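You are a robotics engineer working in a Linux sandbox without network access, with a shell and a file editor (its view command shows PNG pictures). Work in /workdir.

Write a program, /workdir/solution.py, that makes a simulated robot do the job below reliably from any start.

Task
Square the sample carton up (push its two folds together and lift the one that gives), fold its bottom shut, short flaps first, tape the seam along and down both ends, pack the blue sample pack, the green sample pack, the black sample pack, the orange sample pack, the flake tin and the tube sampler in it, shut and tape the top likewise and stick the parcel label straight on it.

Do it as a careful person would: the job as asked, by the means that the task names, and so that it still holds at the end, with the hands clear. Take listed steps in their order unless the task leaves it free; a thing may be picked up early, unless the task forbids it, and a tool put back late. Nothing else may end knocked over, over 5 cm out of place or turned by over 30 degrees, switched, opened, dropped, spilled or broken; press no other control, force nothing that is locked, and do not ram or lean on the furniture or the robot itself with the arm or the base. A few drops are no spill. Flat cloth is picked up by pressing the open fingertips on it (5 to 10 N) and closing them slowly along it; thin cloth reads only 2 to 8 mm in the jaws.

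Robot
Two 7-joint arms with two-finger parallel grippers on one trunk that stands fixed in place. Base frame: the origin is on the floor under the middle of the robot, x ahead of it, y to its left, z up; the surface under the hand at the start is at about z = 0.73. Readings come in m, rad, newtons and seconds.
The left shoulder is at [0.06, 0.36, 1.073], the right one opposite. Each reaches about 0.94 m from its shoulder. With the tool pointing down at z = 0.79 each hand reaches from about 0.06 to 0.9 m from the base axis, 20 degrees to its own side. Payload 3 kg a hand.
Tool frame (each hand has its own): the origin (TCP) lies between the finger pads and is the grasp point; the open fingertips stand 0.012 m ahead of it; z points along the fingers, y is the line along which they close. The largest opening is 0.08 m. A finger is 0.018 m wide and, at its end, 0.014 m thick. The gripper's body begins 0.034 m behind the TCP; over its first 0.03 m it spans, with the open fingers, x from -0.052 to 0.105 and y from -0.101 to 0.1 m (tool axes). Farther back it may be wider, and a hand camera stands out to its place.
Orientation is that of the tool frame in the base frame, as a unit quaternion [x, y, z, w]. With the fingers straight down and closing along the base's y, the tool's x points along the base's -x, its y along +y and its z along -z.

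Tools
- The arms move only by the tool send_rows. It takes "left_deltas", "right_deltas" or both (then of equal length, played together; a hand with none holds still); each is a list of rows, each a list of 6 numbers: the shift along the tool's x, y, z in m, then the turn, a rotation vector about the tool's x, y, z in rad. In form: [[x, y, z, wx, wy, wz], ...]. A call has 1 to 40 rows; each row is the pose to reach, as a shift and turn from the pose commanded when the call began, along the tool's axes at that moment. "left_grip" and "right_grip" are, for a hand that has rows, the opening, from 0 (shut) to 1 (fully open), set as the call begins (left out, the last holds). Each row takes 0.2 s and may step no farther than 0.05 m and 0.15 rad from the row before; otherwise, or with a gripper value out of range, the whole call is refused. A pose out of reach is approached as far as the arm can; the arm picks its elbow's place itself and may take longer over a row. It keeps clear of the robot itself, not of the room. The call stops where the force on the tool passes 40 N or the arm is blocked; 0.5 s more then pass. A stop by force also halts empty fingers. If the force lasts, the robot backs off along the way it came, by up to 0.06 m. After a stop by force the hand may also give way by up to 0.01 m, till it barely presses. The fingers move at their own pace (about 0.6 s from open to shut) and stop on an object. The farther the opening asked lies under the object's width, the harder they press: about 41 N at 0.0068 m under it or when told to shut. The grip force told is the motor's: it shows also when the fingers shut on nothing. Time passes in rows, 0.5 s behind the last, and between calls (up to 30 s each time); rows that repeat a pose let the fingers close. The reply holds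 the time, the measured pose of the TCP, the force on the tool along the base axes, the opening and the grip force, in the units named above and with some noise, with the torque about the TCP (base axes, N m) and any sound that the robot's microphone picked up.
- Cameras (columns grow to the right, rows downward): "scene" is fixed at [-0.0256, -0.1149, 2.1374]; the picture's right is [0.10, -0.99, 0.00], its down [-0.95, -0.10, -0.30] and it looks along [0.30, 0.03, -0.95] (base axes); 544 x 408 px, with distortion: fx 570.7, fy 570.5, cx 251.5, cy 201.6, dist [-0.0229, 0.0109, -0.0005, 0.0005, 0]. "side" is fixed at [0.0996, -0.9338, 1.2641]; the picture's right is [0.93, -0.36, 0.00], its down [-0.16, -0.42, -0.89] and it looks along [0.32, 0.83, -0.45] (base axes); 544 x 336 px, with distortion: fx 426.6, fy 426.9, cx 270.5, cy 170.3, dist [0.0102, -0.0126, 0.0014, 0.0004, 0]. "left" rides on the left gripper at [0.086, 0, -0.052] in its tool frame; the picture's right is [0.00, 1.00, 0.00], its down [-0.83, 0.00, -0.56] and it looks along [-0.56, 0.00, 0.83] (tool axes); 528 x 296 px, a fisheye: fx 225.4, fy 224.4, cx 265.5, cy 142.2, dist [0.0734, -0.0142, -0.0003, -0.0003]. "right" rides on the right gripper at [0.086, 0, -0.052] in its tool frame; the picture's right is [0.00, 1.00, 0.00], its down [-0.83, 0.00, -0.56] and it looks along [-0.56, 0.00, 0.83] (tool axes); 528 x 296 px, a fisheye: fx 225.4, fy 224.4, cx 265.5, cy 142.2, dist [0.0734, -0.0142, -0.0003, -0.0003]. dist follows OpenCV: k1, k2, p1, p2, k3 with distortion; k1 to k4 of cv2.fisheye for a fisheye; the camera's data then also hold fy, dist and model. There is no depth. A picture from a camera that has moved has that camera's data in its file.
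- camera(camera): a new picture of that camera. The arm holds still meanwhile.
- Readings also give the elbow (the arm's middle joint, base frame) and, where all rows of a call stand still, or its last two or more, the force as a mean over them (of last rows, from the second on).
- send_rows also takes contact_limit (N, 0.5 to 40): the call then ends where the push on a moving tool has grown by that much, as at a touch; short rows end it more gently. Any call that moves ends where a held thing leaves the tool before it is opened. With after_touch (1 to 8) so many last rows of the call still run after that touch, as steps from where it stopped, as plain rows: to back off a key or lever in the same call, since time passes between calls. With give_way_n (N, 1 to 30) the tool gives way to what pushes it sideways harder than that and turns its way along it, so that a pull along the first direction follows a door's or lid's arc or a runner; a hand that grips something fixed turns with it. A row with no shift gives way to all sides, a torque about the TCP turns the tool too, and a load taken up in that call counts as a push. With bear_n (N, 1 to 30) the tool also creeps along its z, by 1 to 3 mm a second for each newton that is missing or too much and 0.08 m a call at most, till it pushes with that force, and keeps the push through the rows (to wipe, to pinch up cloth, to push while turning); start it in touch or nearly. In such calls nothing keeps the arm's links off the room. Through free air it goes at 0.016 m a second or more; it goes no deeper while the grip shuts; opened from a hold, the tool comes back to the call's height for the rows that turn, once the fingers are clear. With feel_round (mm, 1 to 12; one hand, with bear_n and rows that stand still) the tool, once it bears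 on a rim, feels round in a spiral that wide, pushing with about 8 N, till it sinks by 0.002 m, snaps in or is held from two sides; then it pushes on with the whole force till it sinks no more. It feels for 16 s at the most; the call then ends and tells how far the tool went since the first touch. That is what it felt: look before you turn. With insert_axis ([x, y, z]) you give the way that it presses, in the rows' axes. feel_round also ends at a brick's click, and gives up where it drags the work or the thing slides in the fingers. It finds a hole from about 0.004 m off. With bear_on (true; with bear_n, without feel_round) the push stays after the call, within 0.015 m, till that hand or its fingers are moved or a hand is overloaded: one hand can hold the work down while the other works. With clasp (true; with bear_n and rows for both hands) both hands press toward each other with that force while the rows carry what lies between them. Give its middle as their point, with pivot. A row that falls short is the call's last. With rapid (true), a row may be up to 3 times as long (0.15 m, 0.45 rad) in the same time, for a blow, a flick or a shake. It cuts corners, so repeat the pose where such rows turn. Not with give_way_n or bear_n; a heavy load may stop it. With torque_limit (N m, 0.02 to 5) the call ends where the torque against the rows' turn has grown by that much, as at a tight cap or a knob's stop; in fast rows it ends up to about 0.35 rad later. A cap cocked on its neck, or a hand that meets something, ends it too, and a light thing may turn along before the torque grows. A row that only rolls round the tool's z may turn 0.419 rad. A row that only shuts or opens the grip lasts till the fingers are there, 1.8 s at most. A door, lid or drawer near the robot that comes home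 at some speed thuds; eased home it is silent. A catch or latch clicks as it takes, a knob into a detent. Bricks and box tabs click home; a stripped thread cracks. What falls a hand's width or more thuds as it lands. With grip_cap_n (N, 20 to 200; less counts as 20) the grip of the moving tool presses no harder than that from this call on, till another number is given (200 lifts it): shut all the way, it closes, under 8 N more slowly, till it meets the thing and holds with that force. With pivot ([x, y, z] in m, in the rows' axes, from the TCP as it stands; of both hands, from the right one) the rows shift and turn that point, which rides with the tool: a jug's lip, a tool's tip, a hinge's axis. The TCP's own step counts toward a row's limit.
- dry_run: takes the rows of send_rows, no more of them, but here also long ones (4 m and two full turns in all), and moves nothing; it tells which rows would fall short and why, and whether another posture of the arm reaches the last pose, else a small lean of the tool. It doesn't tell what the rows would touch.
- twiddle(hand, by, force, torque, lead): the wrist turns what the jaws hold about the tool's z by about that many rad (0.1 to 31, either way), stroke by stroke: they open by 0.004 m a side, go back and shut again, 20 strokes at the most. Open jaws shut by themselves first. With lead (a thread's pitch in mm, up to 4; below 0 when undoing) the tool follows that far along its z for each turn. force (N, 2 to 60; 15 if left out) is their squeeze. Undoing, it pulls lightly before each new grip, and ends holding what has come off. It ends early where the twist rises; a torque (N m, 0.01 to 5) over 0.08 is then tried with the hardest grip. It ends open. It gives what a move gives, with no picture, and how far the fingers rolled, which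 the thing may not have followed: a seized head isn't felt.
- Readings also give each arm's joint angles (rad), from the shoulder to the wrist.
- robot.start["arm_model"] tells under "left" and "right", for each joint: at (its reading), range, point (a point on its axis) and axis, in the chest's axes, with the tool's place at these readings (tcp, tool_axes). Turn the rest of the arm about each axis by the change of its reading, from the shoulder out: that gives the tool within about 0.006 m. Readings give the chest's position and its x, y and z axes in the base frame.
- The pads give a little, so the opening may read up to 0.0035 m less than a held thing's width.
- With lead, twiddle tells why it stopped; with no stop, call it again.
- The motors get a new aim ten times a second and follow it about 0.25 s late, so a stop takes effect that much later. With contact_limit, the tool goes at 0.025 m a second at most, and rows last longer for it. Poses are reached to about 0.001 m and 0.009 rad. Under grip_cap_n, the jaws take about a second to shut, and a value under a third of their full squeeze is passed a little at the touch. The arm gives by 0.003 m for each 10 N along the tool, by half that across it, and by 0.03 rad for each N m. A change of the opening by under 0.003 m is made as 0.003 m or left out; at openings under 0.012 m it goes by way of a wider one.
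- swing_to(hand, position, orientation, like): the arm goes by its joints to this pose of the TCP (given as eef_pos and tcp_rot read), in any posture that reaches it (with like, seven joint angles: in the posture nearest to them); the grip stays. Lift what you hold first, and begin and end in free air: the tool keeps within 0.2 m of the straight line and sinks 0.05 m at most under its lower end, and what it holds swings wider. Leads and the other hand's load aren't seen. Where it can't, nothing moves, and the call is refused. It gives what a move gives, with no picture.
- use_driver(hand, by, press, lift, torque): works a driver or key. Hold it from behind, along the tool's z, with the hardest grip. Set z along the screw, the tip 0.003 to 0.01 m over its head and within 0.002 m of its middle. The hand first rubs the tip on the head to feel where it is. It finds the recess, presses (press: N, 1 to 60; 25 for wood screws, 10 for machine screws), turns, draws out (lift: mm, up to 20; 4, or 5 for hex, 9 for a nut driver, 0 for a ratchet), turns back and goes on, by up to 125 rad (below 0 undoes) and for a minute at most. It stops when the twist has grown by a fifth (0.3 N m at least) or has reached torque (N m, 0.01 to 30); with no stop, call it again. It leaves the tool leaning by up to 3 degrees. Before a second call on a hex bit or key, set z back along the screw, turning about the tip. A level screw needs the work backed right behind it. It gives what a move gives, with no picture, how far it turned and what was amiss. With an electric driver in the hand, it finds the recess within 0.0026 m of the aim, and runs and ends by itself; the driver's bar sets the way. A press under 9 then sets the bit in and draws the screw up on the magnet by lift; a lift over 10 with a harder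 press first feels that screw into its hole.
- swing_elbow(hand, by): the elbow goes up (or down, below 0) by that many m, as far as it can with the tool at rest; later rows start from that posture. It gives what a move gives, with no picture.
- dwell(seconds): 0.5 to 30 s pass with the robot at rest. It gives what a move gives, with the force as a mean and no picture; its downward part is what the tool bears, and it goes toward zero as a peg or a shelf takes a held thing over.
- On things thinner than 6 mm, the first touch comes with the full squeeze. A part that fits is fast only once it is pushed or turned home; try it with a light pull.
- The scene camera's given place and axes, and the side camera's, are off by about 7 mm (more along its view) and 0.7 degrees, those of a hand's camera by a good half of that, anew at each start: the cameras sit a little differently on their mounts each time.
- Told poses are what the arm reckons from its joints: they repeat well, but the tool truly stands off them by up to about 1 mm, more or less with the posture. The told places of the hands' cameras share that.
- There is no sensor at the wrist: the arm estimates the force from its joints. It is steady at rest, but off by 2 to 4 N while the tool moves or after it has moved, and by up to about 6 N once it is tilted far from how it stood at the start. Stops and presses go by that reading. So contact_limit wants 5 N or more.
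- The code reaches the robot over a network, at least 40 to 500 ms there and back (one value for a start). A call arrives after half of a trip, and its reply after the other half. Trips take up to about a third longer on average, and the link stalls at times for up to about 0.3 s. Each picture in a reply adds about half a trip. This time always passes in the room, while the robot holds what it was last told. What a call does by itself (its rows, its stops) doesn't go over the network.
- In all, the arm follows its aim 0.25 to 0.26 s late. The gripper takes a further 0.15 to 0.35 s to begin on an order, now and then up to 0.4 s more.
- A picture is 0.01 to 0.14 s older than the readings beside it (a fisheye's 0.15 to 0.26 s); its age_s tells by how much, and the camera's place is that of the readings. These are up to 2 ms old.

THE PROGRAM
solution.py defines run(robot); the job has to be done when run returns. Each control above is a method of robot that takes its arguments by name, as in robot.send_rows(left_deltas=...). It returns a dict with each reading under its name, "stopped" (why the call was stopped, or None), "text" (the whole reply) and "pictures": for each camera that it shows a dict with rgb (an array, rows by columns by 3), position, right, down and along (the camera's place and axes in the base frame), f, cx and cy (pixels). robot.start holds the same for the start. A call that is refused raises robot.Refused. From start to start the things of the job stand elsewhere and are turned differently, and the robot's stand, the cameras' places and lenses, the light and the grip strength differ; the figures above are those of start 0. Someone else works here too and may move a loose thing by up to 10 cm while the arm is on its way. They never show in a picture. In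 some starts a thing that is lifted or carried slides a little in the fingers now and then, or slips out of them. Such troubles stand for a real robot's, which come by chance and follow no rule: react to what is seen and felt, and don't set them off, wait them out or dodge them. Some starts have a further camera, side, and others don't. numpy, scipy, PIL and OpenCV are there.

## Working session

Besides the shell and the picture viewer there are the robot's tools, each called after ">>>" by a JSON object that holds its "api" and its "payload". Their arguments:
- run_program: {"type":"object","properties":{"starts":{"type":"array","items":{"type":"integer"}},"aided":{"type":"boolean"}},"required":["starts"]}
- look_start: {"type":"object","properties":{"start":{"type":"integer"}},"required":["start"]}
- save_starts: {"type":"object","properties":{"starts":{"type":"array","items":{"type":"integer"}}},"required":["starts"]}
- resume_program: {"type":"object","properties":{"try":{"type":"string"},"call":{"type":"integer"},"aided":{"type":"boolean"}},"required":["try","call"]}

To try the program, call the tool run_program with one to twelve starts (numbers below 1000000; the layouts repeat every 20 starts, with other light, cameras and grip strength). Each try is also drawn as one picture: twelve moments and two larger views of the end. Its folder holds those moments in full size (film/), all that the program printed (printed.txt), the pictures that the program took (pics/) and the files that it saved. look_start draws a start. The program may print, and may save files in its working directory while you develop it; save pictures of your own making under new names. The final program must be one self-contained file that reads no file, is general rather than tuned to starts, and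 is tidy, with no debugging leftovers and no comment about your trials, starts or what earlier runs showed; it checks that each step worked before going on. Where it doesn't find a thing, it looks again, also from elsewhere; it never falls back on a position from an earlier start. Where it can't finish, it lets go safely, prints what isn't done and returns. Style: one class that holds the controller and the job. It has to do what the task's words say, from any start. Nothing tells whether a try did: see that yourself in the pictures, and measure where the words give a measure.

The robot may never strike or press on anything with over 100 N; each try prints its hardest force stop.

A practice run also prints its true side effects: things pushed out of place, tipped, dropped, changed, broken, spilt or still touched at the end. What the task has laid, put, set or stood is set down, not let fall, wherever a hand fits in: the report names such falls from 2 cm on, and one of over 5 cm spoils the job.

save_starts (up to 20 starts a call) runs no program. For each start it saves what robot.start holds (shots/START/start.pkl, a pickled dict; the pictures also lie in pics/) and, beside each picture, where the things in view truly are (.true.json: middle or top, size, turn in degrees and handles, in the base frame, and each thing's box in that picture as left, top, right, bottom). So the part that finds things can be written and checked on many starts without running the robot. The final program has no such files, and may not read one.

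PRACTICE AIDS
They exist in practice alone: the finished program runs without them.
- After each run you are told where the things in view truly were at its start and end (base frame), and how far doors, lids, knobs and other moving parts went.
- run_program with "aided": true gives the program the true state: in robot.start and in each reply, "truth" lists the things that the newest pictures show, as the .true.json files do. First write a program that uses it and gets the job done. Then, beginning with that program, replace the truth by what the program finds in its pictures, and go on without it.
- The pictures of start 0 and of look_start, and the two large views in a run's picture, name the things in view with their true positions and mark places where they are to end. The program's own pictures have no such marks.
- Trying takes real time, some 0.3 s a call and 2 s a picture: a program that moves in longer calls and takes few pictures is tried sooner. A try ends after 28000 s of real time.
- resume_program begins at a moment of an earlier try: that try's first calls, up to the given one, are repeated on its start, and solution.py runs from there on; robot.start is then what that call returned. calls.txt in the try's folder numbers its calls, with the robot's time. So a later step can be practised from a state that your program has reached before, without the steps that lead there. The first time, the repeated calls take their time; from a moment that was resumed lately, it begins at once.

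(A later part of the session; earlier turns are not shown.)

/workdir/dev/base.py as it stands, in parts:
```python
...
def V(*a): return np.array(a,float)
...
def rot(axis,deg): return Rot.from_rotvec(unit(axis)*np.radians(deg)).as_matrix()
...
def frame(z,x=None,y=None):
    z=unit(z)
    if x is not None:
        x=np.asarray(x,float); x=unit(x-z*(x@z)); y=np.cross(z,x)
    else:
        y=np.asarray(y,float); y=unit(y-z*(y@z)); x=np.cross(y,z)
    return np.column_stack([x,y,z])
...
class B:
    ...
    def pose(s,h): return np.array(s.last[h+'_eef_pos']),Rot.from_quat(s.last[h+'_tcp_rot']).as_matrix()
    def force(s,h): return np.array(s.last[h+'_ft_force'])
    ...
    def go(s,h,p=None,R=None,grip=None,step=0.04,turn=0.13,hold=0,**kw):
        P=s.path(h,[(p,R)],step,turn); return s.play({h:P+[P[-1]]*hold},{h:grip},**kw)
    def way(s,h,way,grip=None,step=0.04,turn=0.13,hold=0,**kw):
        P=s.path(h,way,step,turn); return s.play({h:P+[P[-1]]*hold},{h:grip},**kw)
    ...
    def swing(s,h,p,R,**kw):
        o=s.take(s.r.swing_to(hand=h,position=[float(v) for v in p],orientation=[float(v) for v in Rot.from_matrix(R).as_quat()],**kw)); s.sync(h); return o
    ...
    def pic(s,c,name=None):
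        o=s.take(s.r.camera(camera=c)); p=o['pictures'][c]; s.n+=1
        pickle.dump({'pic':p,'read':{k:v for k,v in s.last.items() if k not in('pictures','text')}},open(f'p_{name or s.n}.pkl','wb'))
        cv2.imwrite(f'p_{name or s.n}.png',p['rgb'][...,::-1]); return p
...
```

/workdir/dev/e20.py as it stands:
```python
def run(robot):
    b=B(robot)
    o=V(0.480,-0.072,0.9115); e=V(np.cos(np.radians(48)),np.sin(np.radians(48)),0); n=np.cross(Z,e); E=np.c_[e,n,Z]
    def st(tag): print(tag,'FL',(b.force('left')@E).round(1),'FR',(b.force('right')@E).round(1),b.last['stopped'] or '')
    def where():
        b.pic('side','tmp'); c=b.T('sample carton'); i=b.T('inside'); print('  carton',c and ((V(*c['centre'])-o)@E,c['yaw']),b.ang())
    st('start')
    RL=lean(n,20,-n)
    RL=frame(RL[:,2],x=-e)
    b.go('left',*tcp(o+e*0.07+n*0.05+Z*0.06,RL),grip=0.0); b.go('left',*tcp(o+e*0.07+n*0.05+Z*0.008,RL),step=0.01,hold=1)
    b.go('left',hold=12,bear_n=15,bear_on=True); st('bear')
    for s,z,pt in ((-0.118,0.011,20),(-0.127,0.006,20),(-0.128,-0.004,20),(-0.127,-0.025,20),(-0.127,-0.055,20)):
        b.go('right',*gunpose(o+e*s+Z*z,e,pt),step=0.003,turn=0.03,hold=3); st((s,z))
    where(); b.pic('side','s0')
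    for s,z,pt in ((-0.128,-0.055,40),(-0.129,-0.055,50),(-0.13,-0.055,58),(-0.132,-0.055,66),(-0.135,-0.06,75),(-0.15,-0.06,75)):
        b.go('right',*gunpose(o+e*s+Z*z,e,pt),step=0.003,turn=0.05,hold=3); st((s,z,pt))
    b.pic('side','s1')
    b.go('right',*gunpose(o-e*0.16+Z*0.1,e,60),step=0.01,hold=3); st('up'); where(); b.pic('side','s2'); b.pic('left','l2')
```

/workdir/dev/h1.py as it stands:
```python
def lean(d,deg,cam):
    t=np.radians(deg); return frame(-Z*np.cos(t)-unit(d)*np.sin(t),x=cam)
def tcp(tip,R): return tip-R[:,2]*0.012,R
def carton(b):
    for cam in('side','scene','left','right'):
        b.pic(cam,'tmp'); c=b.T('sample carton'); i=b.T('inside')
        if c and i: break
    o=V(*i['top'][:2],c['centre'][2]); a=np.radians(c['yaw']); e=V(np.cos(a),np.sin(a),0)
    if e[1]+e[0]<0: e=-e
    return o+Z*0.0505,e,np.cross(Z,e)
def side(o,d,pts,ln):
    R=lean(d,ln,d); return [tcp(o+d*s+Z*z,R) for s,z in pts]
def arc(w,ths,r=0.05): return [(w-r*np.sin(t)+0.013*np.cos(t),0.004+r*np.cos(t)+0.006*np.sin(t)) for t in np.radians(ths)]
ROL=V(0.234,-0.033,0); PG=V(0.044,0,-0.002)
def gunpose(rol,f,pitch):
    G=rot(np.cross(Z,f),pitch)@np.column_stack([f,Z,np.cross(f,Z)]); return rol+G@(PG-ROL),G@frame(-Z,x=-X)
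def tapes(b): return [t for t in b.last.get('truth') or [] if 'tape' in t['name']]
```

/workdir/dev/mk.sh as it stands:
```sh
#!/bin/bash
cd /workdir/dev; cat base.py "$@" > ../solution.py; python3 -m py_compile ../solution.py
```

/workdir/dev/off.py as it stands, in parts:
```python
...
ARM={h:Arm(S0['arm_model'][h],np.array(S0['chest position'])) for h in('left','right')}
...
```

```bash
cd /workdir/dev; python - <<'E'
s=open('e20.py').read()
s=s.replace("b.go('left',*tcp(o+e*0.07+n*0.05+Z*0.06,RL),grip=0.0)","b.go('left',b.pose('left')[0]+Z*0.05,grip=0.0); b.swing('left',*tcp(o+e*0.07+n*0.05+Z*0.08,RL))")
open('e20.py','w').write(s)
E
./mk.sh h1.py e20.py; cat kin.py; cat off.py
```

```text
class Arm:
    def __init__(s,m,chest):
        s.q0=np.array(m['at']); s.lo,s.hi=np.array(m['range']).T
        s.pt=np.array(m['point'])+chest; s.ax=np.array([unit(a) for a in m['axis']])
        s.p=np.array(m['tcp'])+chest; s.R=np.array(m['tool_axes']).T
    def fk(s,q):
        R=np.eye(3); t=np.zeros(3); P=[];A=[]
        Rs=Rot.from_rotvec(s.ax*(q-s.q0)[:,None]).as_matrix()
        for Ri,pt,ax in zip(Rs,s.pt,s.ax):
            P.append(R@pt+t); A.append(R@ax); t=t+R@(pt-Ri@pt); R=R@Ri
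        return R@s.p+t,R@s.R,np.array(P),np.array(A)
    def ik(s,p,R,q,n=60,mid=0.1):
        q=np.array(q,float); c=(s.lo+s.hi)/2; w=(s.hi-s.lo)/2
        for i in range(n):
            pp,RR,P,A=s.fk(q); e=np.r_[p-pp,0.3*rv(R@RR.T)]
            J=np.vstack([np.cross(A,pp-P).T,0.3*A.T]); Ji=J.T@np.linalg.inv(J@J.T+1e-4*np.eye(6))
            x=(q-c)/w; dq=Ji@e+(np.eye(7)-Ji@J)@(-mid*x**5*3)
            q=np.clip(q+dq*min(1,0.3/(np.abs(dq).max()+1e-9)),s.lo,s.hi)
            if np.linalg.norm(e)<3e-4 and i>n//6: break
        return q,np.linalg.norm(e),np.minimum(q-s.lo,s.hi-q)
HAND=np.array([[0,y,-0.056,0.023] for y in np.linspace(-0.08,0.08,7)]+[[0,y,-0.08,0.028] for y in np.linspace(-0.072,0.072,5)]+
  [[-0.033,0,-0.066,0.024],[0.092,0,-0.069,0.024],[0.055,0,-0.09,0.014],[0,0,-0.115,0.045],[0,0,-0.15,0.048],[0,0.06,-0.14,0.028],[0,-0.06,-0.14,0.028],[0,0,-0.2,0.05],[0,0,-0.24,0.046],[0,0,0.002,0.012],[0,0,-0.02,0.018]])
def balls(A,q):
    p,R,P,Ax=A.fk(q); out=[np.c_[p+HAND[:,:3]@R.T,HAND[:,3]]]
    w,e,sh=P[5],P[3],P[1]
    L=[(w,0.055),(w+Ax[5]*0.05,0.055),(w-Ax[5]*0.05,0.055),(e,0.065),(e+Ax[3]*0.06,0.06),(e-Ax[3]*0.06,0.06),(sh,0.08),(sh+Ax[1]*0.07,0.07),(sh-Ax[1]*0.07,0.07),(sh-Z*0.12,0.07),(sh-Z*0.22,0.08)]
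    k=P[3]+(P[4]-P[3])-Ax[4]*((P[4]-P[3])@Ax[4])
    L+=[(w+(k-w)*t,0.075 if t<0.5 else 0.062) for t in (0.2,0.4,0.6,0.8,1)]+[(sh+(P[2]-sh)*t,0.062) for t in (0.4,0.7,1)]
    out.append([[*c,r] for c,r in L]); return np.vstack(out)
def gap(a,b): return (np.linalg.norm(a[:,None,:3]-b[None,:,:3],axis=2)-a[:,None,3]-b[None,:,3]).min()
exec(open('/workdir/dev/base.py').read()); exec(open('/workdir/dev/cam.py').read())
def L(run,n): 
    import glob
    return pickle.load(open(glob.glob(f'/workdir/runs/{run}_*/p_{n}.pkl')[0],'rb'))['pic']
def topview(pic,x0,x1,y0,y1,z,res=0.0005,g=0.02):
    # image right = +x, image up = +y
    im=plan(pic,V(x0,y1,z),X,-Y,int((x1-x0)/res),int((y1-y0)/res),res)[...,::-1].copy()
    for x in np.arange(np.ceil(x0/g)*g,x1,g):
        u=int(round((x-x0)/res)); cv2.line(im,(u,0),(u,im.shape[0]),(255,255,0),1) if 0 else None; cv2.putText(im,'%.2f'%x,(u-14,10),0,0.35,(0,255,255),1)
        for y in np.arange(np.ceil(y0/g)*g,y1,g):
            v=int(round((y1-y)/res)); cv2.circle(im,(u,v),1,(255,255,0),-1); cv2.putText(im,'%.2f'%y,(0,v+4),0,0.35,(0,255,255),1)
    return im
exec(open('/workdir/dev/kin.py').read())
S0=pickle.load(open('/workdir/shots/0/start.pkl','rb'))
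ARM={h:Arm(S0['arm_model'][h],np.array(S0['chest position'])) for h in('left','right')}
def track(h,poses,q=None,sub=6):
    A=ARM[h]; q=A.q0.copy() if q is None else q; p,R=A.fk(q)[:2]; out=[]
    for p1,R1 in poses:
        w=rv(R.T@R1); worst=0
        for k in range(1,sub+1):
            q,e,m=A.ik(p+(p1-p)*k/sub,R@Rot.from_rotvec(w*k/sub).as_matrix(),q,n=25); worst=max(worst,e)
        out.append((q,worst,m)); p,R=p1,R1
    return out
```

>>> {"api": "resume_program", "payload": {"try": "024_start6", "call": 212, "aided": true}}

```text
start 6: the program ran to its end; ended at 515 s after 22 calls; force stops 1, the hardest at 42 N; side effects: wj carton front bottom is still touched; wj gun is still touched; picture: runs/026_start6/film.png
truly, at the start (base frame, m): sample carton middle [0.462, -0.043, 0.732], turned -86.0 degrees; sample pack middle [0.351, 0.16, 0.752], turned 0.0 degrees; sample carton inside top [0.417, -0.046, 0.813], turned -86.0 degrees; sample pack middle [0.439, 0.16, 0.752], turned 0.0 degrees; sample pack middle [0.527, 0.16, 0.752], turned 0.0 degrees; sample pack middle [0.615, 0.16, 0.752], turned 0.0 degrees; flake tin middle [0.402, 0.282, 0.753], turned -90.0 degrees; tube sampler middle [0.552, 0.282, 0.757], turned -90.0 degrees; parcel label middle [0.527, -0.57, 0.805], turned -89.0 degrees; sample board middle [0.482, 0.212, 0.735], turned -90.0 degrees; sample carton back top flap middle [0.564, -0.196, 0.741], turned to 0.1 degrees (shut 90.0, open 0.0); sample carton back wall middle [0.473, -0.202, 0.741], turned to 178.0 degrees (shut 90.0, open 0.0); red tape gun middle [0.509, -0.404, 0.759], turned -8.0 degrees; sample carton right wall middle [0.475, -0.237, 0.735], turned to 2.0 degrees (shut 90.0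, open 0.0); muslin middle [0.663, 0.44, 0.752], its own corners [[0.67, 0.476, 0.731], [0.763, 0.472, 0.75], [0.599, 0.44, 0.772], [0.529, 0.456, 0.735]], 20% lying open; sample carton back bottom flap middle [0.382, -0.209, 0.741], turned to 0.1 degrees (shut 90.0, open 0.0)
truly, at the end (base frame, m): sample carton middle [0.425, -0.019, 0.861], turned -131.0 degrees; sample pack middle [0.353, 0.168, 0.752], turned 2.0 degrees; sample carton inside top [0.487, -0.073, 0.906], turned -131.0 degrees; sample pack middle [0.443, 0.187, 0.752], turned -2.0 degrees; sample pack middle [0.528, 0.175, 0.752], turned 1.0 degrees; sample pack middle [0.616, 0.175, 0.752], turned 1.0 degrees; flake tin middle [0.401, 0.292, 0.753], turned -88.0 degrees; tube sampler middle [0.551, 0.296, 0.757], turned -89.0 degrees; parcel label middle [0.527, -0.57, 0.805], turned -89.0 degrees; sample carton left bottom flap middle [0.537, -0.016, 0.908], turned to 90.0 degrees (shut 90.0, open 0.0); sample carton front bottom flap middle [0.456, -0.046, 0.912], turned to 90.3 degrees (shut 90.0, open 0.0); red tape gun middle [0.354, -0.211, 1.158], turned 48.0 degrees; sample carton back bottom flap middle [0.517, -0.101, 0.912], turned to 90.3 degrees (shut 90.0, open 0.0); sample carton right bottom flap middle [0.436, -0.131, 0.908], turned to 90.0 degrees (shut 90.0, open 0.0); sample carton back wall middle [0.548, -0.128, 0.861], turned to 90.3 degrees (shut 90.0, open 0.0); sample carton front top flap middle [0.424, -0.018, 0.77], turned to -1.8 degrees (shut 90.0, open 0.0)
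truly, parts that move: sample carton back top flap turns from 90 (shut) to 0 (open) degrees: 0.1 at the start, 0.1 to 0.1 on the way, 0.1 at the end; sample carton back wall turns from 90 (shut) to 0 (open) degrees: 178 at the start, 90.3 to 178 on the way, 90.3 at the end; sample carton right wall turns from 90 (shut) to 0 (open) degrees: 2 at the start, 2 to 89.6 on the way, 89.6 at the end; sample carton back bottom flap turns from 90 (shut) to 0 (open) degrees: 0.1 at the start, 0.1 to 90.3 on the way, 90.3 at the end; sample carton left bottom flap turns from 90 (shut) to 0 (open) degrees: 90 at the start, 90 to 90 on the way, 90 at the end; sample carton front bottom flap turns from 90 (shut) to 0 (open) degrees: 90.3 at the start, 90.3 to 90.3 on the way, 90.3 at the end; sample carton left wall turns from 90 (shut) to 0 (open) degrees: 89.6 at the start, 89.6 to 89.7 on the way, 89.7 at the end; sample carton right bottom flap turns from 90 (shut) to 0 (open) degrees: 90 at the start, 90 to 90 on the way, 90 at the end
start FL [-1.6 -1.8 -1.3] FR [-2.2 -0.9  4.2] 
bear FL [-1.8  2.4 15. ] FR [-3.5 -1.1  3.4] 
(-0.118, 0.011) FL [-0.2  0.5 14.7] FR [-5.9  0.4  5.1] 
(-0.127, 0.006) FL [-0.3  0.9 14.7] FR [-3.1 -0.2 -3.8] 
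(-0.128, -0.004) FL [-0.3  0.7 14.8] FR [-2.5 -1.1 -3.2] 
(-0.127, -0.025) FL [-0.2  0.7 14.8] FR [-3.7  1.5 -4.1] 
(-0.127, -0.055) FL [-0.4  0.7 14.9] FR [-2.1 -1.  -3. ] 
  carton (array([-0.0002,  0.0779, -0.0505]), -132.0) babof=90 baw=90 fbof=90 lbof=90 lw=90 rbof=90
(-0.128, -0.055, 40) FL [-0.3  0.3 15.4] FR [-3.8  1.4 -3.5] 
   ! heard: snap
(-0.129, -0.055, 50) FL [-0.2  0.8 15.3] FR [-1.7  0.4 -3.2] 
(-0.13, -0.055, 58) FL [ 1.3  1.  15.1] FR [-13.3   0.6   3.4] 
(-0.132, -0.055, 66) FL [ 2.7  1.8 14.9] FR [-16.9  -0.   14.3] 
   ! stopped in row 9 (right hand): the force on the tool passed its limit at 42 N (the readings are from after the stop); the commanded pose is now the measured one
(-0.135, -0.06, 75) FL [ 0.5 -0.6  2.3] FR [-8.1 -0.4  3.3] stopped in row 9 (right hand): the force on the tool passed its limit at 42 N (the readings are from after the stop); the commanded pose is now the measured one
(-0.15, -0.06, 75) FL [ 1.2 -0.6  3.2] FR [-15.3   0.5  15.4] 
up FL [ 0.2 -0.5  3.1] FR [-2.  -0.9 -3.9] 
  carton (array([ 0.0026,  0.0763, -0.0505]), -131.0) babof=90 baw=90 fbof=90 lbof=90 lw=90 rbof=90
```

```bash
cd /workdir; python - <<'E'
import cv2,numpy as np
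ims=[cv2.imread(f'runs/026_start6/p_{n}.png')[40:270,90:330] for n in('s0','s1','s2')]
cv2.imwrite('v/m.png',np.hstack([cv2.resize(a,None,fx=2.2,fy=2.2,interpolation=cv2.INTER_CUBIC) for a in ims]))
E
```

```text
(no output)
```

View /workdir/v/m.png

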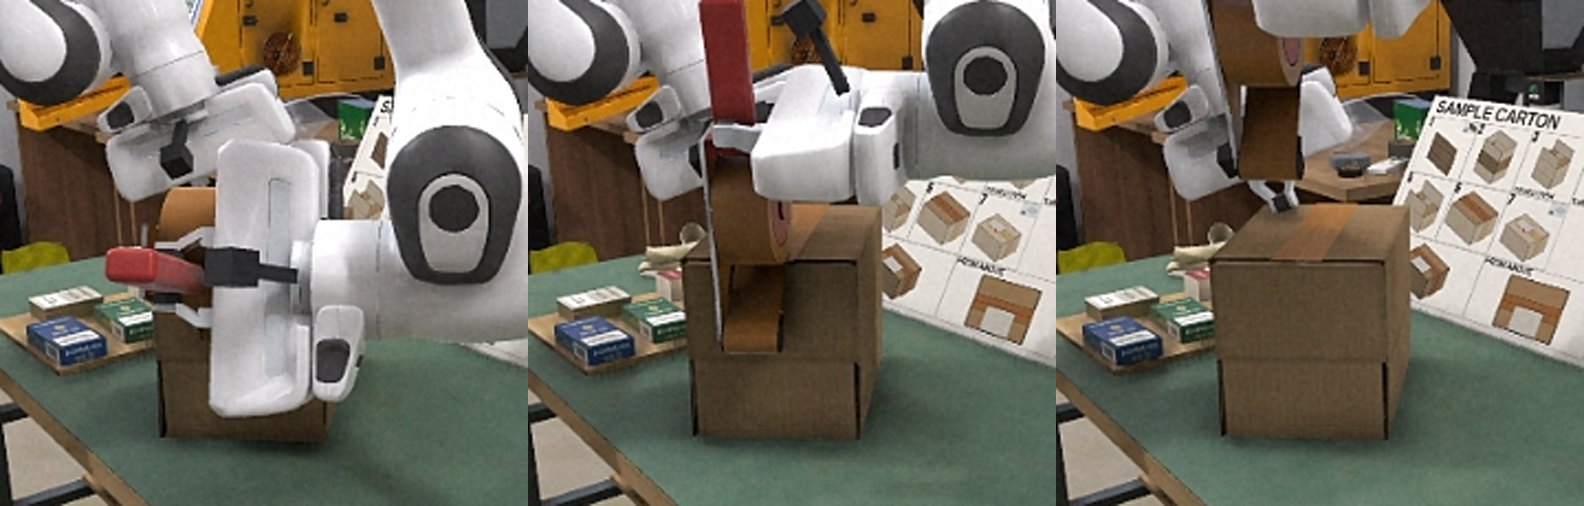

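```bash
cd /workdir
python - <<'E'
exec(open('dev/off.py').read())
for h in ARM: print(h,ARM[h].lo,ARM[h].hi)
print(ARM['right'].pt,ARM['right'].ax,ARM['right'].q0)
import glob
for s in range(20):
    S=pickle.load(open(f'shots/{s}/start.pkl','rb'))
    T={}
    for f in glob.glob(f'shots/{s}/pics/*.true.json'):
        j=json.load(open(f)); j=j if isinstance(j,list) else j.get('things',j)
        for t in j: T[t['name']]=t
    c=T['sample carton']; g=T.get('red tape gun'); l=T.get('parcel label'); bd=T.get('sample board')
    print(s,c['centre'][:2],c['yaw'],'gun',g and (g['centre'][:2],g['yaw']),'lab',l and (l['centre'][:2],l['yaw']),'board',bd and (bd['centre'][:2],bd['yaw']),'side' in S['pictures'])
E
```

```text
left [-2.8623 -1.7279 -2.8623  0.1047 -2.8623 -0.576  -3.6477] [2.8623 1.7279 2.8623 3.0369 2.8623 3.1241 2.0769]
right [-2.8623 -1.7279 -2.8623  0.1047 -2.8623 -0.576  -3.6477] [2.8623 1.7279 2.8623 3.0369 2.8623 3.1241 2.0769]
[[ 0.0601 -0.3602  1.073 ]
 [ 0.0601 -0.3602  1.073 ]
 [ 0.0508 -0.3656  1.3888]
 [ 0.1189 -0.319   1.3916]
 [ 0.407  -0.1226  1.2109]
 [ 0.407  -0.1226  1.2109]
 [ 0.4797 -0.0731  1.1038]] [[ 0.      0.      1.    ]
 [-0.4989  0.8667  0.    ]
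 [-0.0295 -0.017   0.9994]
 [-0.5644  0.8255 -0.0026]
 [ 0.6377  0.434  -0.6363]
 [-0.5627  0.8267  0.    ]
 [-0.0007 -0.0005 -1.    ]] [ 0.5224 -0.034   0.0775  2.2944  0.0033  0.8819  0.5978]
0 [0.381, 0.001] -91.0 gun None lab ([0.423, -0.515], -90.0) board None True
1 [0.449, 0.003] -93.0 gun None lab ([0.39, -0.509], -98.0) board None True
2 [0.38, 0.0] -90.0 gun ([0.388, -0.342], 3.0) lab ([0.447, -0.512], -93.0) board ([0.396, 0.251], -88.0) True
3 [0.492, 0.034] -91.0 gun ([0.495, -0.306], 2.0) lab ([0.504, -0.466], -87.0) board ([0.479, 0.31], -93.0) True
4 [0.516, -0.125] 178.0 gun None lab ([0.439, -0.508], -93.0) board ([0.437, 0.252], -87.0) True
5 [0.396, -0.05] -84.0 gun None lab ([0.43, -0.56], -88.0) board None True
6 [0.462, -0.043] -86.0 gun ([0.509, -0.404], -8.0) lab ([0.527, -0.57], -89.0) board ([0.482, 0.212], -90.0) True
7 [0.489, 0.108] -92.0 gun None lab ([0.508, -0.407], -93.0) board ([0.445, 0.355], -90.0) True
8 [0.394, -0.003] -78.0 gun None lab ([0.431, -0.507], -92.0) board ([0.381, 0.272], -91.0) True
9 [0.627, 0.044] -91.0 gun ([0.673, -0.291], -6.0) lab ([0.656, -0.461], -94.0) board None True
10 [0.502, 0.091] -89.0 gun None lab ([0.545, -0.42], -91.0) board ([0.49, 0.348], -87.0) True
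11 [0.441, 0.098] -83.0 gun None lab ([0.446, -0.411], -96.0) board ([0.43, 0.36], -86.0) True
12 [0.507, 0.053] -103.0 gun ([0.456, -0.29], -6.0) lab ([0.509, -0.457], -94.0) board ([0.476, 0.313], -91.0) True
13 [0.479, 0.118] -85.0 gun None lab ([0.5, -0.42], -90.0) board ([0.5, 0.372], -92.0) True
14 [0.43, 0.05] -90.0 gun None lab ([0.454, -0.454], -89.0) board ([0.429, 0.298], -88.0) True
15 [0.494, 0.11] -89.0 gun ([0.504, -0.238], -4.0) lab ([0.498, -0.411], -91.0) board ([0.495, 0.356], -92.0) True
16 [0.538, 0.045] -84.0 gun None lab ([0.544, -0.46], -95.0) board ([0.535, 0.308], -93.0) True
17 [0.611, 0.047] -71.0 gun ([0.698, -0.286], 0.0) lab ([0.68, -0.464], -91.0) board ([0.638, 0.312], -88.0) True
18 [0.58, 0.1] -90.0 gun ([0.6, -0.252], 3.0) lab ([0.61, -0.413], -85.0) board ([0.593, 0.355], -85.0) True
19 [0.524, 0.113] -86.0 gun None lab ([0.518, -0.408], -89.0) board ([0.499, 0.373], -89.0) True
```

```bash
cd /workdir; cat > dev/bk.py <<'E'
exec(open('/workdir/dev/off.py').read()); exec(open('/workdir/dev/h1.py').read())
def bfk(A,Q):
    N=len(Q); R=np.broadcast_to(np.eye(3),(N,3,3)); t=np.zeros((N,3)); P=[];Ax=[]
    for j in range(7):
        a=A.ax[j]; K=np.cross(np.eye(3),a); d=(Q[:,j]-A.q0[j])[:,None,None]
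        Ri=np.eye(3)+np.sin(d)*K+(1-np.cos(d))*(K@K)
        P.append(R@A.pt[j]+t); Ax.append(R@a); t=t+np.einsum('nij,nj->ni',R,A.pt[j]-Ri@A.pt[j]); R=R@Ri
    return R@A.p+t,R@A.R,np.stack(P,1),np.stack(Ax,1)
def bik(A,p,R,Q,n=30,mid=0.1):
    Q=Q.copy(); c=(A.lo+A.hi)/2; w=(A.hi-A.lo)/2
    for i in range(n):
        pp,RR,P,Ax=bfk(A,Q); e=np.c_[p-pp,0.3*Rot.from_matrix(R@RR.transpose(0,2,1)).as_rotvec()]
        J=np.concatenate([np.cross(Ax,pp[:,None]-P),0.3*Ax],2).transpose(0,2,1)
        Ji=J.transpose(0,2,1)@np.linalg.inv(J@J.transpose(0,2,1)+1e-4*np.eye(6))
        g=-mid*3*((Q-c)/w)**7*(i<n-4)
        dq=np.einsum('nij,nj->ni',Ji,e-np.einsum('nij,nj->ni',J,g))+g
        Q=np.clip(Q+dq*np.minimum(1,0.3/(np.abs(dq).max(1,keepdims=True)+1e-9)),A.lo,A.hi)
    return Q,np.linalg.norm(e,axis=1),np.minimum(Q-A.lo,A.hi-Q)
def stroke(o,e,p0=108,p1=35,p2=52):
    pts=[(0.131,-0.05,p0),(0.131,0,p0),(0.11,0.013,85),(0.05,0.013,65),(-0.02,0.013,50),(-0.11,0.013,p1+5),(-0.131,0,p1),(-0.131,-0.05,p1),(-0.131,-0.05,p2)]
    return [gunpose(o+e*s+Z*z,e,p) for s,z,p in pts]
def D(deg): return V(np.cos(np.radians(deg)),np.sin(np.radians(deg)),0)
E
cat > v/st1.py <<'E'
exec(open('/workdir/dev/bk.py').read())
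A=ARM['right']; rng=np.random.default_rng(0)
for top in (0.9115,0.838):
  print('top',top,'psi',list(range(-60,61,15)))
  for W in ((0.40,-0.1),(0.44,-0.1),(0.44,0.0),(0.49,-0.1),(0.49,0.0),(0.56,-0.1),(0.56,0),(0.62,-0.1)):
    row=[]
    for psi in range(-60,61,15):
        P=stroke(V(*W,top),D(psi)); Q=A.q0+rng.normal(size=(40,7))*V(.5,.4,.8,.4,1.2,.6,1.5); Q=np.clip(Q,A.lo,A.hi)
        worst=np.full(40,9.); ez=np.full(40,9.)
        for i,(p,R) in enumerate(P):
            Q,e,m=bik(A,p,R,Q,n=40 if i==0 else 14); worst=np.minimum(worst,np.where(e<2e-3,m.min(1),-1)); ez=np.minimum(ez,bfk(A,Q)[2][:,3,2])
        worst[ez<1.05]=-1
        row.append('%5.2f'%worst.max() if worst.max()>0 else '  -  ')
    print(W,*row)
E
time python v/st1.py
```

```text
top 0.9115 psi [-60, -45, -30, -15, 0, 15, 30, 45, 60]
(0.4, -0.1)   -     -     -     -     -     -    0.03  0.27  0.57
(0.44, -0.1)   -     -     -     -     -     -    0.08  0.37  0.69
(0.44, 0.0)   -     -     -     -    0.02   -    0.05  0.32   -  
(0.49, -0.1)   -     -     -     -     -     -    0.23  0.53   -  
(0.49, 0.0)   -     -     -     -    0.11   -    0.19   -     -  
(0.56, -0.1)   -     -     -    0.12   -    0.15   -     -     -  
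(0.56, 0)   -     -     -    0.14  0.20  0.16   -     -     -  
(0.62, -0.1)   -     -    0.03  0.24  0.14   -     -     -     -  
top 0.838 psi [-60, -45, -30, -15, 0, 15, 30, 45, 60]
(0.4, -0.1)   -     -     -     -     -     -    0.01  0.27  0.57
(0.44, -0.1)   -     -     -     -     -     -    0.11  0.39  0.59
(0.44, 0.0)   -     -     -    0.03   -     -    0.08  0.37   -  
(0.49, -0.1)   -     -     -     -     -     -    0.24  0.45   -  
(0.49, 0.0)   -     -     -    0.13  0.11  0.02  0.21   -     -  
(0.56, -0.1)   -     -    0.08  0.14  0.01  0.18   -     -     -  
(0.56, 0)   -     -     -    0.28  0.21   -     -     -     -  
(0.62, -0.1)   -     -    0.16  0.27  0.19   -     -     -     -  
real	0m17.683s
user	0m17.532s
sys	0m0.044s
```

```bash
cd /workdir/dev; sed -i 's/ROL=V(0.234,-0.033,0)/ROL=V(0.231,-0.033,0)/' h1.py; tail -1 ../runs/026_start6/calls.txt; cat > e21.py <<'E'
def run(robot):
    b=B(robot)
    o=V(0.487,-0.073,0.9115); e=V(np.cos(np.radians(49)),np.sin(np.radians(49)),0); n=np.cross(Z,e); E=np.c_[e,n,Z]
    def rol():
        p,R=b.pose('right'); G=R@frame(-Z,x=-X).T; return p-G@(PG-ROL)
    def st(tag): print(tag,((rol()-o)@E).round(4),'FR',(b.force('right')@E).round(1),b.last['stopped'] or '')
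    def press(d,F,way=None):
        kw=dict(bear_n=F,insert_axis=[float(v) for v in b.cmd['right'][1].T@d])
        return b.way('right',way,step=0.007,**kw) if way else b.go('right',hold=9,**kw)
    b.go('left',hold=10,bear_n=15,bear_on=True)
    b.way('right',[gunpose(o-e*0.09+Z*0.06,e,35),gunpose(o-e*0.09+Z*0.016,e,35)],step=0.02,hold=2); st('above')
    try: press(-Z,6); st('bear')
    except robot.Refused as x: print(x); b.go('right',*gunpose(o-e*0.09+Z*0.009,e,35),step=0.003,hold=2); st('plain')
    z0=(rol()-o)[2]
    for s,z in ((-0.116,z0),(-0.122,z0-0.002),(-0.1265,0.003),(-0.1265,-0.006)):
        b.go('right',*gunpose(o+e*s+Z*z,e,35),step=0.007,hold=2); st('c')
    for z in (-0.03,-0.055):
        b.go('right',*gunpose(o-e*0.1265+Z*z,e,35),step=0.007,hold=2); st('w')
    for pt in (40,44,48,52):
        b.go('right',*gunpose(o-e*0.1265-Z*0.055,e,pt),turn=0.05,hold=2); st(pt)
        if 'snap' in b.last['text']: break
    b.go('right',*gunpose(o-e*0.16-Z*0.05,e,45),step=0.01); b.go('right',*gunpose(o-e*0.16+Z*0.1,e,60),step=0.02,hold=2); b.pic('side','s0')
    b.go('left',b.pose('left')[0]+Z*0.05); b.go('left',b.pose('left')[0]+n*0.2+Z*0.03)
    b.go('right',*gunpose(o+e*0.145+Z*0.06,e,85)); b.go('right',*gunpose(o+e*0.145-Z*0.07,e,85),step=0.02)
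    b.go('right',*gunpose(o+e*0.07-Z*0.07,e,92),step=0.007,hold=2); st('pushed')
    b.go('right',*gunpose(o+e*0.085-Z*0.07,e,92),step=0.007,hold=2); st('off')
    o,e,n=carton(b); print(o,e); E=np.c_[e,n,Z]
E
./mk.sh h1.py e21.py
```

```text
234 515.3 s camera
```

>>> {"api": "resume_program", "payload": {"try": "026_start6", "call": 234, "aided": true}}

```text
start 6: the program ran to its end; ended at 555 s after 23 calls; force stops 2, the hardest at 44 N; side effects: wj gun is still touched; picture: runs/027_start6/film.png
truly, at the start (base frame, m): sample carton middle [0.462, -0.043, 0.732], turned -86.0 degrees; sample pack middle [0.351, 0.16, 0.752], turned 0.0 degrees; sample carton inside top [0.417, -0.046, 0.813], turned -86.0 degrees; sample pack middle [0.439, 0.16, 0.752], turned 0.0 degrees; sample pack middle [0.527, 0.16, 0.752], turned 0.0 degrees; sample pack middle [0.615, 0.16, 0.752], turned 0.0 degrees; flake tin middle [0.402, 0.282, 0.753], turned -90.0 degrees; tube sampler middle [0.552, 0.282, 0.757], turned -90.0 degrees; parcel label middle [0.527, -0.57, 0.805], turned -89.0 degrees; sample board middle [0.482, 0.212, 0.735], turned -90.0 degrees; sample carton back top flap middle [0.564, -0.196, 0.741], turned to 0.1 degrees (shut 90.0, open 0.0); sample carton back wall middle [0.473, -0.202, 0.741], turned to 178.0 degrees (shut 90.0, open 0.0); red tape gun middle [0.509, -0.404, 0.759], turned -8.0 degrees; sample carton right wall middle [0.475, -0.237, 0.735], turned to 2.0 degrees (shut 90.0, open 0.0); muslin middle [0.663, 0.44, 0.752], its own corners [[0.67, 0.476, 0.731], [0.763, 0.472, 0.75], [0.599, 0.44, 0.772], [0.529, 0.456, 0.735]], 20% lying open; sample carton back bottom flap middle [0.382, -0.209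, 0.741], turned to 0.1 degrees (shut 90.0, open 0.0)
truly, at the end (base frame, m): sample carton middle [0.389, -0.067, 0.861], turned -131.0 degrees; sample pack middle [0.353, 0.168, 0.752], turned 2.0 degrees; sample carton inside top [0.451, -0.12, 0.906], turned -131.0 degrees; sample pack middle [0.443, 0.187, 0.752], turned -2.0 degrees; sample pack middle [0.528, 0.175, 0.752], turned 1.0 degrees; sample pack middle [0.616, 0.175, 0.752], turned 1.0 degrees; flake tin middle [0.401, 0.292, 0.753], turned -88.0 degrees; tube sampler middle [0.551, 0.296, 0.757], turned -89.0 degrees; parcel label middle [0.527, -0.57, 0.805], turned -89.0 degrees; red tape gun middle [0.58, 0.032, 0.986], turned -104.0 degrees; sample carton left bottom flap middle [0.5, -0.063, 0.908], turned to 89.9 degrees (shut 90.0, open 0.0); sample carton left wall middle [0.527, -0.033, 0.861], turned to 89.7 degrees (shut 90.0, open 0.0); sample carton front bottom flap middle [0.42, -0.094, 0.912], turned to 90.2 degrees (shut 90.0, open 0.0); sample carton back bottom flap middle [0.481, -0.148, 0.912], turned to 90.1 degrees (shut 90.0, open 0.0); sample carton back wall middle [0.512, -0.175, 0.861], turned to 90.3 degrees (shut 90.0, open 0.0); sample carton left top flap middle [0.527, -0.033, 0.774], turned to 0.0 degrees (shut 90.0, open 0.0)
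truly, parts that move: sample carton back top flap turns from 90 (shut) to 0 (open) degrees: 0.1 at the start, 0.1 to 0.1 on the way, 0.1 at the end; sample carton back wall turns from 90 (shut) to 0 (open) degrees: 178 at the start, 90.3 to 178 on the way, 90.3 at the end; sample carton right wall turns from 90 (shut) to 0 (open) degrees: 2 at the start, 2 to 89.6 on the way, 89.6 at the end; sample carton back bottom flap turns from 90 (shut) to 0 (open) degrees: 0.1 at the start, 0.1 to 90.3 on the way, 90.1 at the end; sample carton left bottom flap turns from 90 (shut) to 0 (open) degrees: 90 at the start, 89.9 to 90 on the way, 89.9 at the end; sample carton front bottom flap turns from 90 (shut) to 0 (open) degrees: 90.3 at the start, 90.2 to 90.3 on the way, 90.2 at the end; sample carton left wall turns from 90 (shut) to 0 (open) degrees: 89.6 at the start, 89.6 to 89.7 on the way, 89.7 at the end; sample carton right bottom flap turns from 90 (shut) to 0 (open) degrees: 90 at the start, 89.9 to 90 on the way, 89.9 at the end
above [-0.09    0.0009  0.0158] FR [-1.6 -0.2 -2. ] 
   ! heard: rip
bear [-0.0886  0.0011  0.0155] FR [-2.8 -0.1  0.2] 
   ! heard: rip
c [-0.1164 -0.0007  0.0152] FR [-4.1  1.1 -0.3] 
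c [-0.1247 -0.0013  0.0096] FR [-2.7  1.3 -2.6] 
c [-0.1261 -0.0006  0.0082] FR [-9.   1.7 11.8] 
c [-0.1284  0.0001  0.0016] FR [-20.8   0.9  22.8] 
   ! stopped in row 4 (right hand): the force on the tool passed its limit at 44 N (the readings are from after the stop); the commanded pose is now the measured one
w [-0.131   0.0003 -0.0108] FR [-1.8  0.4 -3.8] stopped in row 4 (right hand): the force on the tool passed its limit at 44 N (the readings are from after the stop); the commanded pose is now the measured one
w [-0.1257  0.0008 -0.0529] FR [-2.1  1.5 -3.4] 
40 [-0.1241  0.0006 -0.0518] FR [-3.5 -0.4 -3.4] 
44 [-0.1252  0.0005 -0.053 ] FR [-3.3 -1.  -4.3] 
48 [-0.1247  0.0005 -0.0526] FR [-3.8 -0.8 -1.5] 
   ! heard: snap
52 [-0.1242  0.0002 -0.0521] FR [-1.6  1.2 -2.8] 
pushed [ 0.0712 -0.001  -0.0656] FR [-2.8  1.3 -4.2] 
off [ 0.0866 -0.0008 -0.0656] FR [-2.5  0.6 -1.9] 
[ 0.451  -0.12    0.9115] [ 0.6561  0.7547 -0.    ]
```

```bash
cd /workdir; sed -i 's/ROL=V(0.231,-0.033,0)/ROL=V(0.234,-0.033,0)/' dev/h1.py; python - <<'E'
import cv2,numpy as np
ims=[cv2.imread(f'runs/027_start6/p_{n}.png')[40:270,90:330] for n in('s0','tmp')]
cv2.imwrite('v/m.png',np.hstack([cv2.resize(a,None,fx=2.6,fy=2.6,interpolation=cv2.INTER_CUBIC) for a in ims]))
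E
tail -3 runs/027_start6/calls.txt
```

```text
255 553.0 s send_rows
256 554.6 s send_rows
257 554.7 s camera
```

View /workdir/v/m.png

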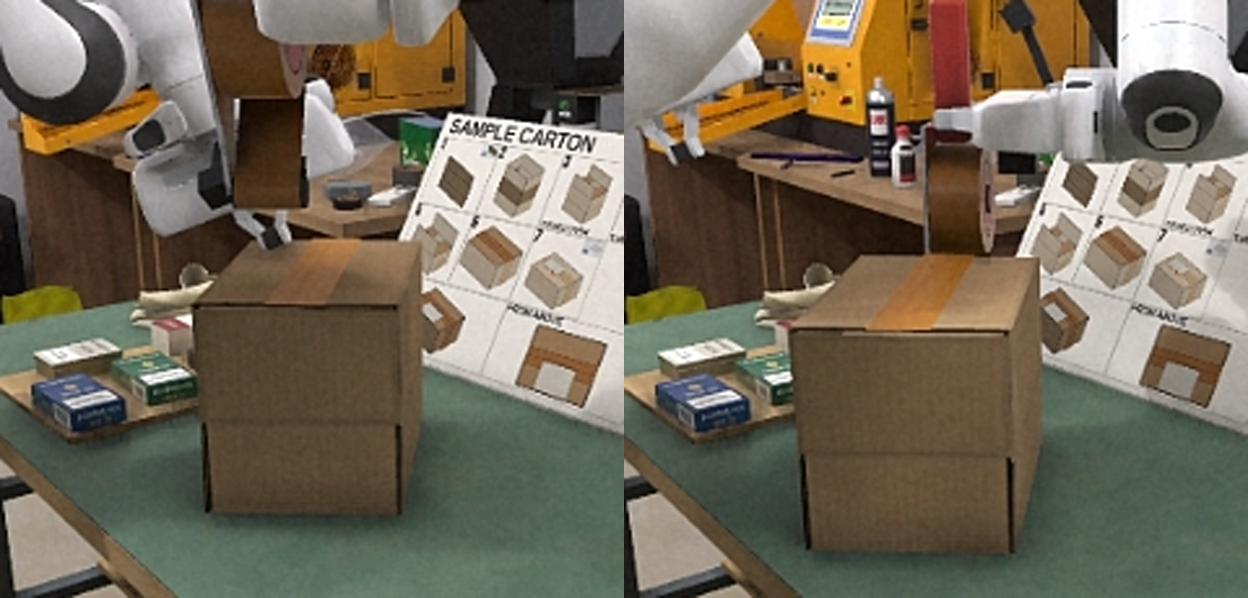

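```bash
cd /workdir/dev; cat > e22.py <<'E'
def run(robot):
    b=B(robot)
    o=V(0.451,-0.12,0.9115); e=V(np.cos(np.radians(49)),np.sin(np.radians(49)),0); n=np.cross(Z,e); E=np.c_[e,n,Z]
    def rol():
        p,R=b.pose('right'); G=R@frame(-Z,x=-X).T; return p-G@(PG-ROL)
    def st(tag): print(tag,((rol()-o)@E).round(4),'FR',(b.force('right')@E).round(1),b.last['stopped'] or '')
    def press(d,F,way=None):
        kw=dict(bear_n=F,insert_axis=[float(v) for v in b.cmd['right'][1].T@d])
        return b.way('right',way,step=0.007,**kw) if way else b.go('right',hold=12,**kw)
    RL=frame(lean(n,30,n)[:,2],x=-e)
    def hold(s):
        b.go('left',*tcp(o+e*s+n*0.02+Z*0.05,RL)); b.go('left',*tcp(o+e*s+n*0.02+Z*0.01,RL),step=0.01,hold=1); b.go('left',hold=12,bear_n=20,bear_on=True)
    hold(-0.05)
    for pt,z in ((92,-0.08),(102,-0.07),(115,-0.06)):
        b.go('right',*gunpose(o+e*0.14+Z*z,e,pt),step=0.02,hold=2); st(('free',pt))
        b.go('right',*gunpose(o+e*0.121+Z*z,e,pt),step=0.004,hold=2); st('on')
        b.go('right',*gunpose(o+e*0.121+Z*(z+0.035),e,pt),step=0.007,hold=2); st('rolled')
    b.go('right',*gunpose(o+e*0.15-Z*0.025,e,100),step=0.01); st('off')
    b.go('right',*gunpose(o+e*0.15+Z*0.06,e,90),step=0.02); st('off')
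    b.go('left',b.pose('left')[0]+Z*0.04); b.go('left',b.pose('left')[0]+n*0.2)
    b.way('right',[gunpose(o+Z*0.06,e,60),gunpose(o-e*0.145+Z*0.05,e,35)]); st('over')
    hold(0.07)
    b.go('right',*gunpose(o-e*0.145-Z*0.005,e,35),step=0.02,hold=2); st('free')
    press(e,7); st('bear')
    s=(rol()-o)@e; press(e,7,[gunpose(o+e*s-Z*0.055,e,35)]); st('down')
    s=(rol()-o)@e
    for pt in (44,48,52,56):
        b.go('right',*gunpose(o+e*s-Z*0.055,e,pt),turn=0.05,hold=2); st(pt)
        if 'snap' in b.last['text']: break
    b.go('right',*gunpose(o-e*0.16-Z*0.05,e,45),step=0.01); b.go('right',*gunpose(o-e*0.16+Z*0.1,e,60),step=0.02,hold=2); b.pic('side','s0')
    b.go('left',b.pose('left')[0]+Z*0.06); b.go('left',*tcp(o+e*0.27+Z*0.02,frame(-Z,x=-e)@rot(Y,0)));b.go('left',*tcp(o+e*0.3+Z*0.04,lean(e,35,-e))); b.pic('left','l0')
E
./mk.sh h1.py e22.py
```

```text
(no output)
```

>>> {"api": "resume_program", "payload": {"try": "027_start6", "call": 257, "aided": true}}

```text
start 6: the program ran to its end; ended at 618 s after 34 calls; force stops 1, the hardest at 44 N; side effects: wj gun is still touched; picture: runs/028_start6/film.png
truly, at the start (base frame, m): sample carton middle [0.462, -0.043, 0.732], turned -86.0 degrees; sample pack middle [0.351, 0.16, 0.752], turned 0.0 degrees; sample carton inside top [0.417, -0.046, 0.813], turned -86.0 degrees; sample pack middle [0.439, 0.16, 0.752], turned 0.0 degrees; sample pack middle [0.527, 0.16, 0.752], turned 0.0 degrees; sample pack middle [0.615, 0.16, 0.752], turned 0.0 degrees; flake tin middle [0.402, 0.282, 0.753], turned -90.0 degrees; tube sampler middle [0.552, 0.282, 0.757], turned -90.0 degrees; parcel label middle [0.527, -0.57, 0.805], turned -89.0 degrees; sample board middle [0.482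, 0.212, 0.735], turned -90.0 degrees; sample carton back top flap middle [0.564, -0.196, 0.741], turned to 0.1 degrees (shut 90.0, open 0.0); sample carton back wall middle [0.473, -0.202, 0.741], turned to 178.0 degrees (shut 90.0, open 0.0); red tape gun middle [0.509, -0.404, 0.759], turned -8.0 degrees; sample carton right wall middle [0.475, -0.237, 0.735], turned to 2.0 degrees (shut 90.0, open 0.0); muslin middle [0.663, 0.44, 0.752], its own corners [[0.67, 0.476, 0.731], [0.763, 0.472, 0.75], [0.599, 0.44, 0.772], [0.529, 0.456, 0.735]], 20% lying open; sample carton back bottom flap middle [0.382, -0.209, 0.741], turned to 0.1 degrees (shut 90.0, open 0.0)
truly, at the end (base frame, m): sample carton middle [0.392, -0.07, 0.861], turned -130.0 degrees; sample pack middle [0.353, 0.168, 0.752], turned 2.0 degrees; sample carton inside top [0.454, -0.123, 0.906], turned -130.0 degrees; sample pack middle [0.443, 0.187, 0.752], turned -2.0 degrees; sample pack middle [0.528, 0.175, 0.752], turned 1.0 degrees; sample pack middle [0.616, 0.175, 0.752], turned 1.0 degrees; flake tin middle [0.401, 0.292, 0.753], turned -88.0 degrees; tube sampler middle [0.551, 0.296, 0.757], turned -89.0 degrees; parcel label middle [0.527, -0.57, 0.805], turned -89.0 degrees; red tape gun middle [0.328, -0.263, 1.161], turned 47.0 degrees; sample carton left wall middle [0.53, -0.035, 0.861], turned to 89.7 degrees (shut 90.0, open 0.0); sample carton left bottom flap middle [0.503, -0.065, 0.908], turned to 90.0 degrees (shut 90.0, open 0.0); carton leaflet middle [0.827, 0.007, 0.863], turned -85.0 degrees; sample carton left top flap middle [0.53, -0.035, 0.774], turned to 0.0 degrees (shut 90.0, open 0.0); sample board middle [0.483, 0.225, 0.735], turned -88.0 degrees; sample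 carton front bottom flap middle [0.423, -0.096, 0.912], turned to 90.3 degrees (shut 90.0, open 0.0)
truly, parts that move: sample carton back top flap turns from 90 (shut) to 0 (open) degrees: 0.1 at the start, 0.1 to 0.1 on the way, 0.1 at the end; sample carton back wall turns from 90 (shut) to 0 (open) degrees: 178 at the start, 90.3 to 178 on the way, 90.3 at the end; sample carton right wall turns from 90 (shut) to 0 (open) degrees: 2 at the start, 2 to 89.7 on the way, 89.7 at the end; sample carton back bottom flap turns from 90 (shut) to 0 (open) degrees: 0.1 at the start, 0.1 to 90.3 on the way, 89.7 at the end; sample carton left bottom flap turns from 90 (shut) to 0 (open) degrees: 90 at the start, 89.9 to 90 on the way, 90 at the end; sample carton front bottom flap turns from 90 (shut) to 0 (open) degrees: 90.3 at the start, 90.2 to 90.3 on the way, 90.3 at the end; sample carton right bottom flap turns from 90 (shut) to 0 (open) degrees: 90 at the start, 89.9 to 90 on the way, 90 at the end; sample carton front top flap turns from 90 (shut) to 0 (open) degrees: -1.7 at the start, -4.6 to -1 on the way, -2.1 at the end
('free', 92) [ 0.1406  0.0012 -0.0803] FR [-3.6  0.5 -4.6] 
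on [ 0.129   0.0018 -0.0807] FR [ 3.6  0.1 -4. ] 
   ! heard: rip
rolled [ 0.1286  0.0019 -0.0459] FR [ 1.1  1.1 -2.5] 
   ! heard: snap
('free', 102) [ 0.1401  0.0016 -0.0704] FR [-3.3 -0.2 -2.2] 
on [ 0.1286  0.002  -0.0719] FR [ 2.6  1.6 -2.8] 
   ! heard: rip
rolled [ 0.128   0.0016 -0.0368] FR [ 3.7 -0.1 -4.8] 
   ! heard: snap
('free', 115) [ 0.1407  0.0011 -0.0601] FR [-2.9  0.6 -3. ] 
on [ 0.1279  0.0013 -0.0625] FR [ 4.5 -0.  -1.2] 
   ! heard: rip
rolled [ 0.1278 -0.0004 -0.0282] FR [ 2.8 -1.2 -2.7] 
off [ 0.1496 -0.0009 -0.0252] FR [-2.6 -0.1 -1.5] 
off [ 0.149  -0.0011  0.0597] FR [-2.6  0.9 -4.7] 
   ! heard: snap
over [-0.1461  0.0001  0.049 ] FR [-1.8 -0.1 -4.1] 
free [-0.1447  0.0006 -0.0045] FR [-3.2  1.4 -3.8] 
bear [-0.1391  0.0006 -0.0047] FR [-2.5  0.9 -2.5] 
down [-0.1358  0.0004 -0.0555] FR [-3.1 -0.6 -3.6] 
44 [-0.1352 -0.0002 -0.0544] FR [-2.5  2.3 -3.2] 
48 [-0.1361 -0.0009 -0.0545] FR [-3.3  1.1 -2.1] 
52 [-0.1363 -0.0005 -0.055 ] FR [-2.8 -0.  -4.3] 
56 [-0.1354 -0.     -0.0546] FR [-3.3  0.  -3.7]
```

```bash
cd /workdir; python - <<'E'
import cv2,numpy as np
a=cv2.imread('runs/028_start6/p_l0.png')[:,100:430]
cv2.imwrite('v/m.png',cv2.convertScaleAbs(cv2.resize(a,None,fx=3,fy=3,interpolation=cv2.INTER_CUBIC),alpha=1.4))
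E
tail -12 runs/028_start6/calls.txt | tr '\n' ';'
```

```text
280 602.7 s send_rows;281 604.5 s send_rows;282 605.9 s send_rows;283 607.3 s send_rows;284 608.6 s send_rows;285 610.4 s send_rows;286 613.2 s send_rows;287 613.3 s camera;288 614.3 s send_rows;289 616.1 s send_rows;290 617.8 s send_rows;291 617.9 s camera;
```

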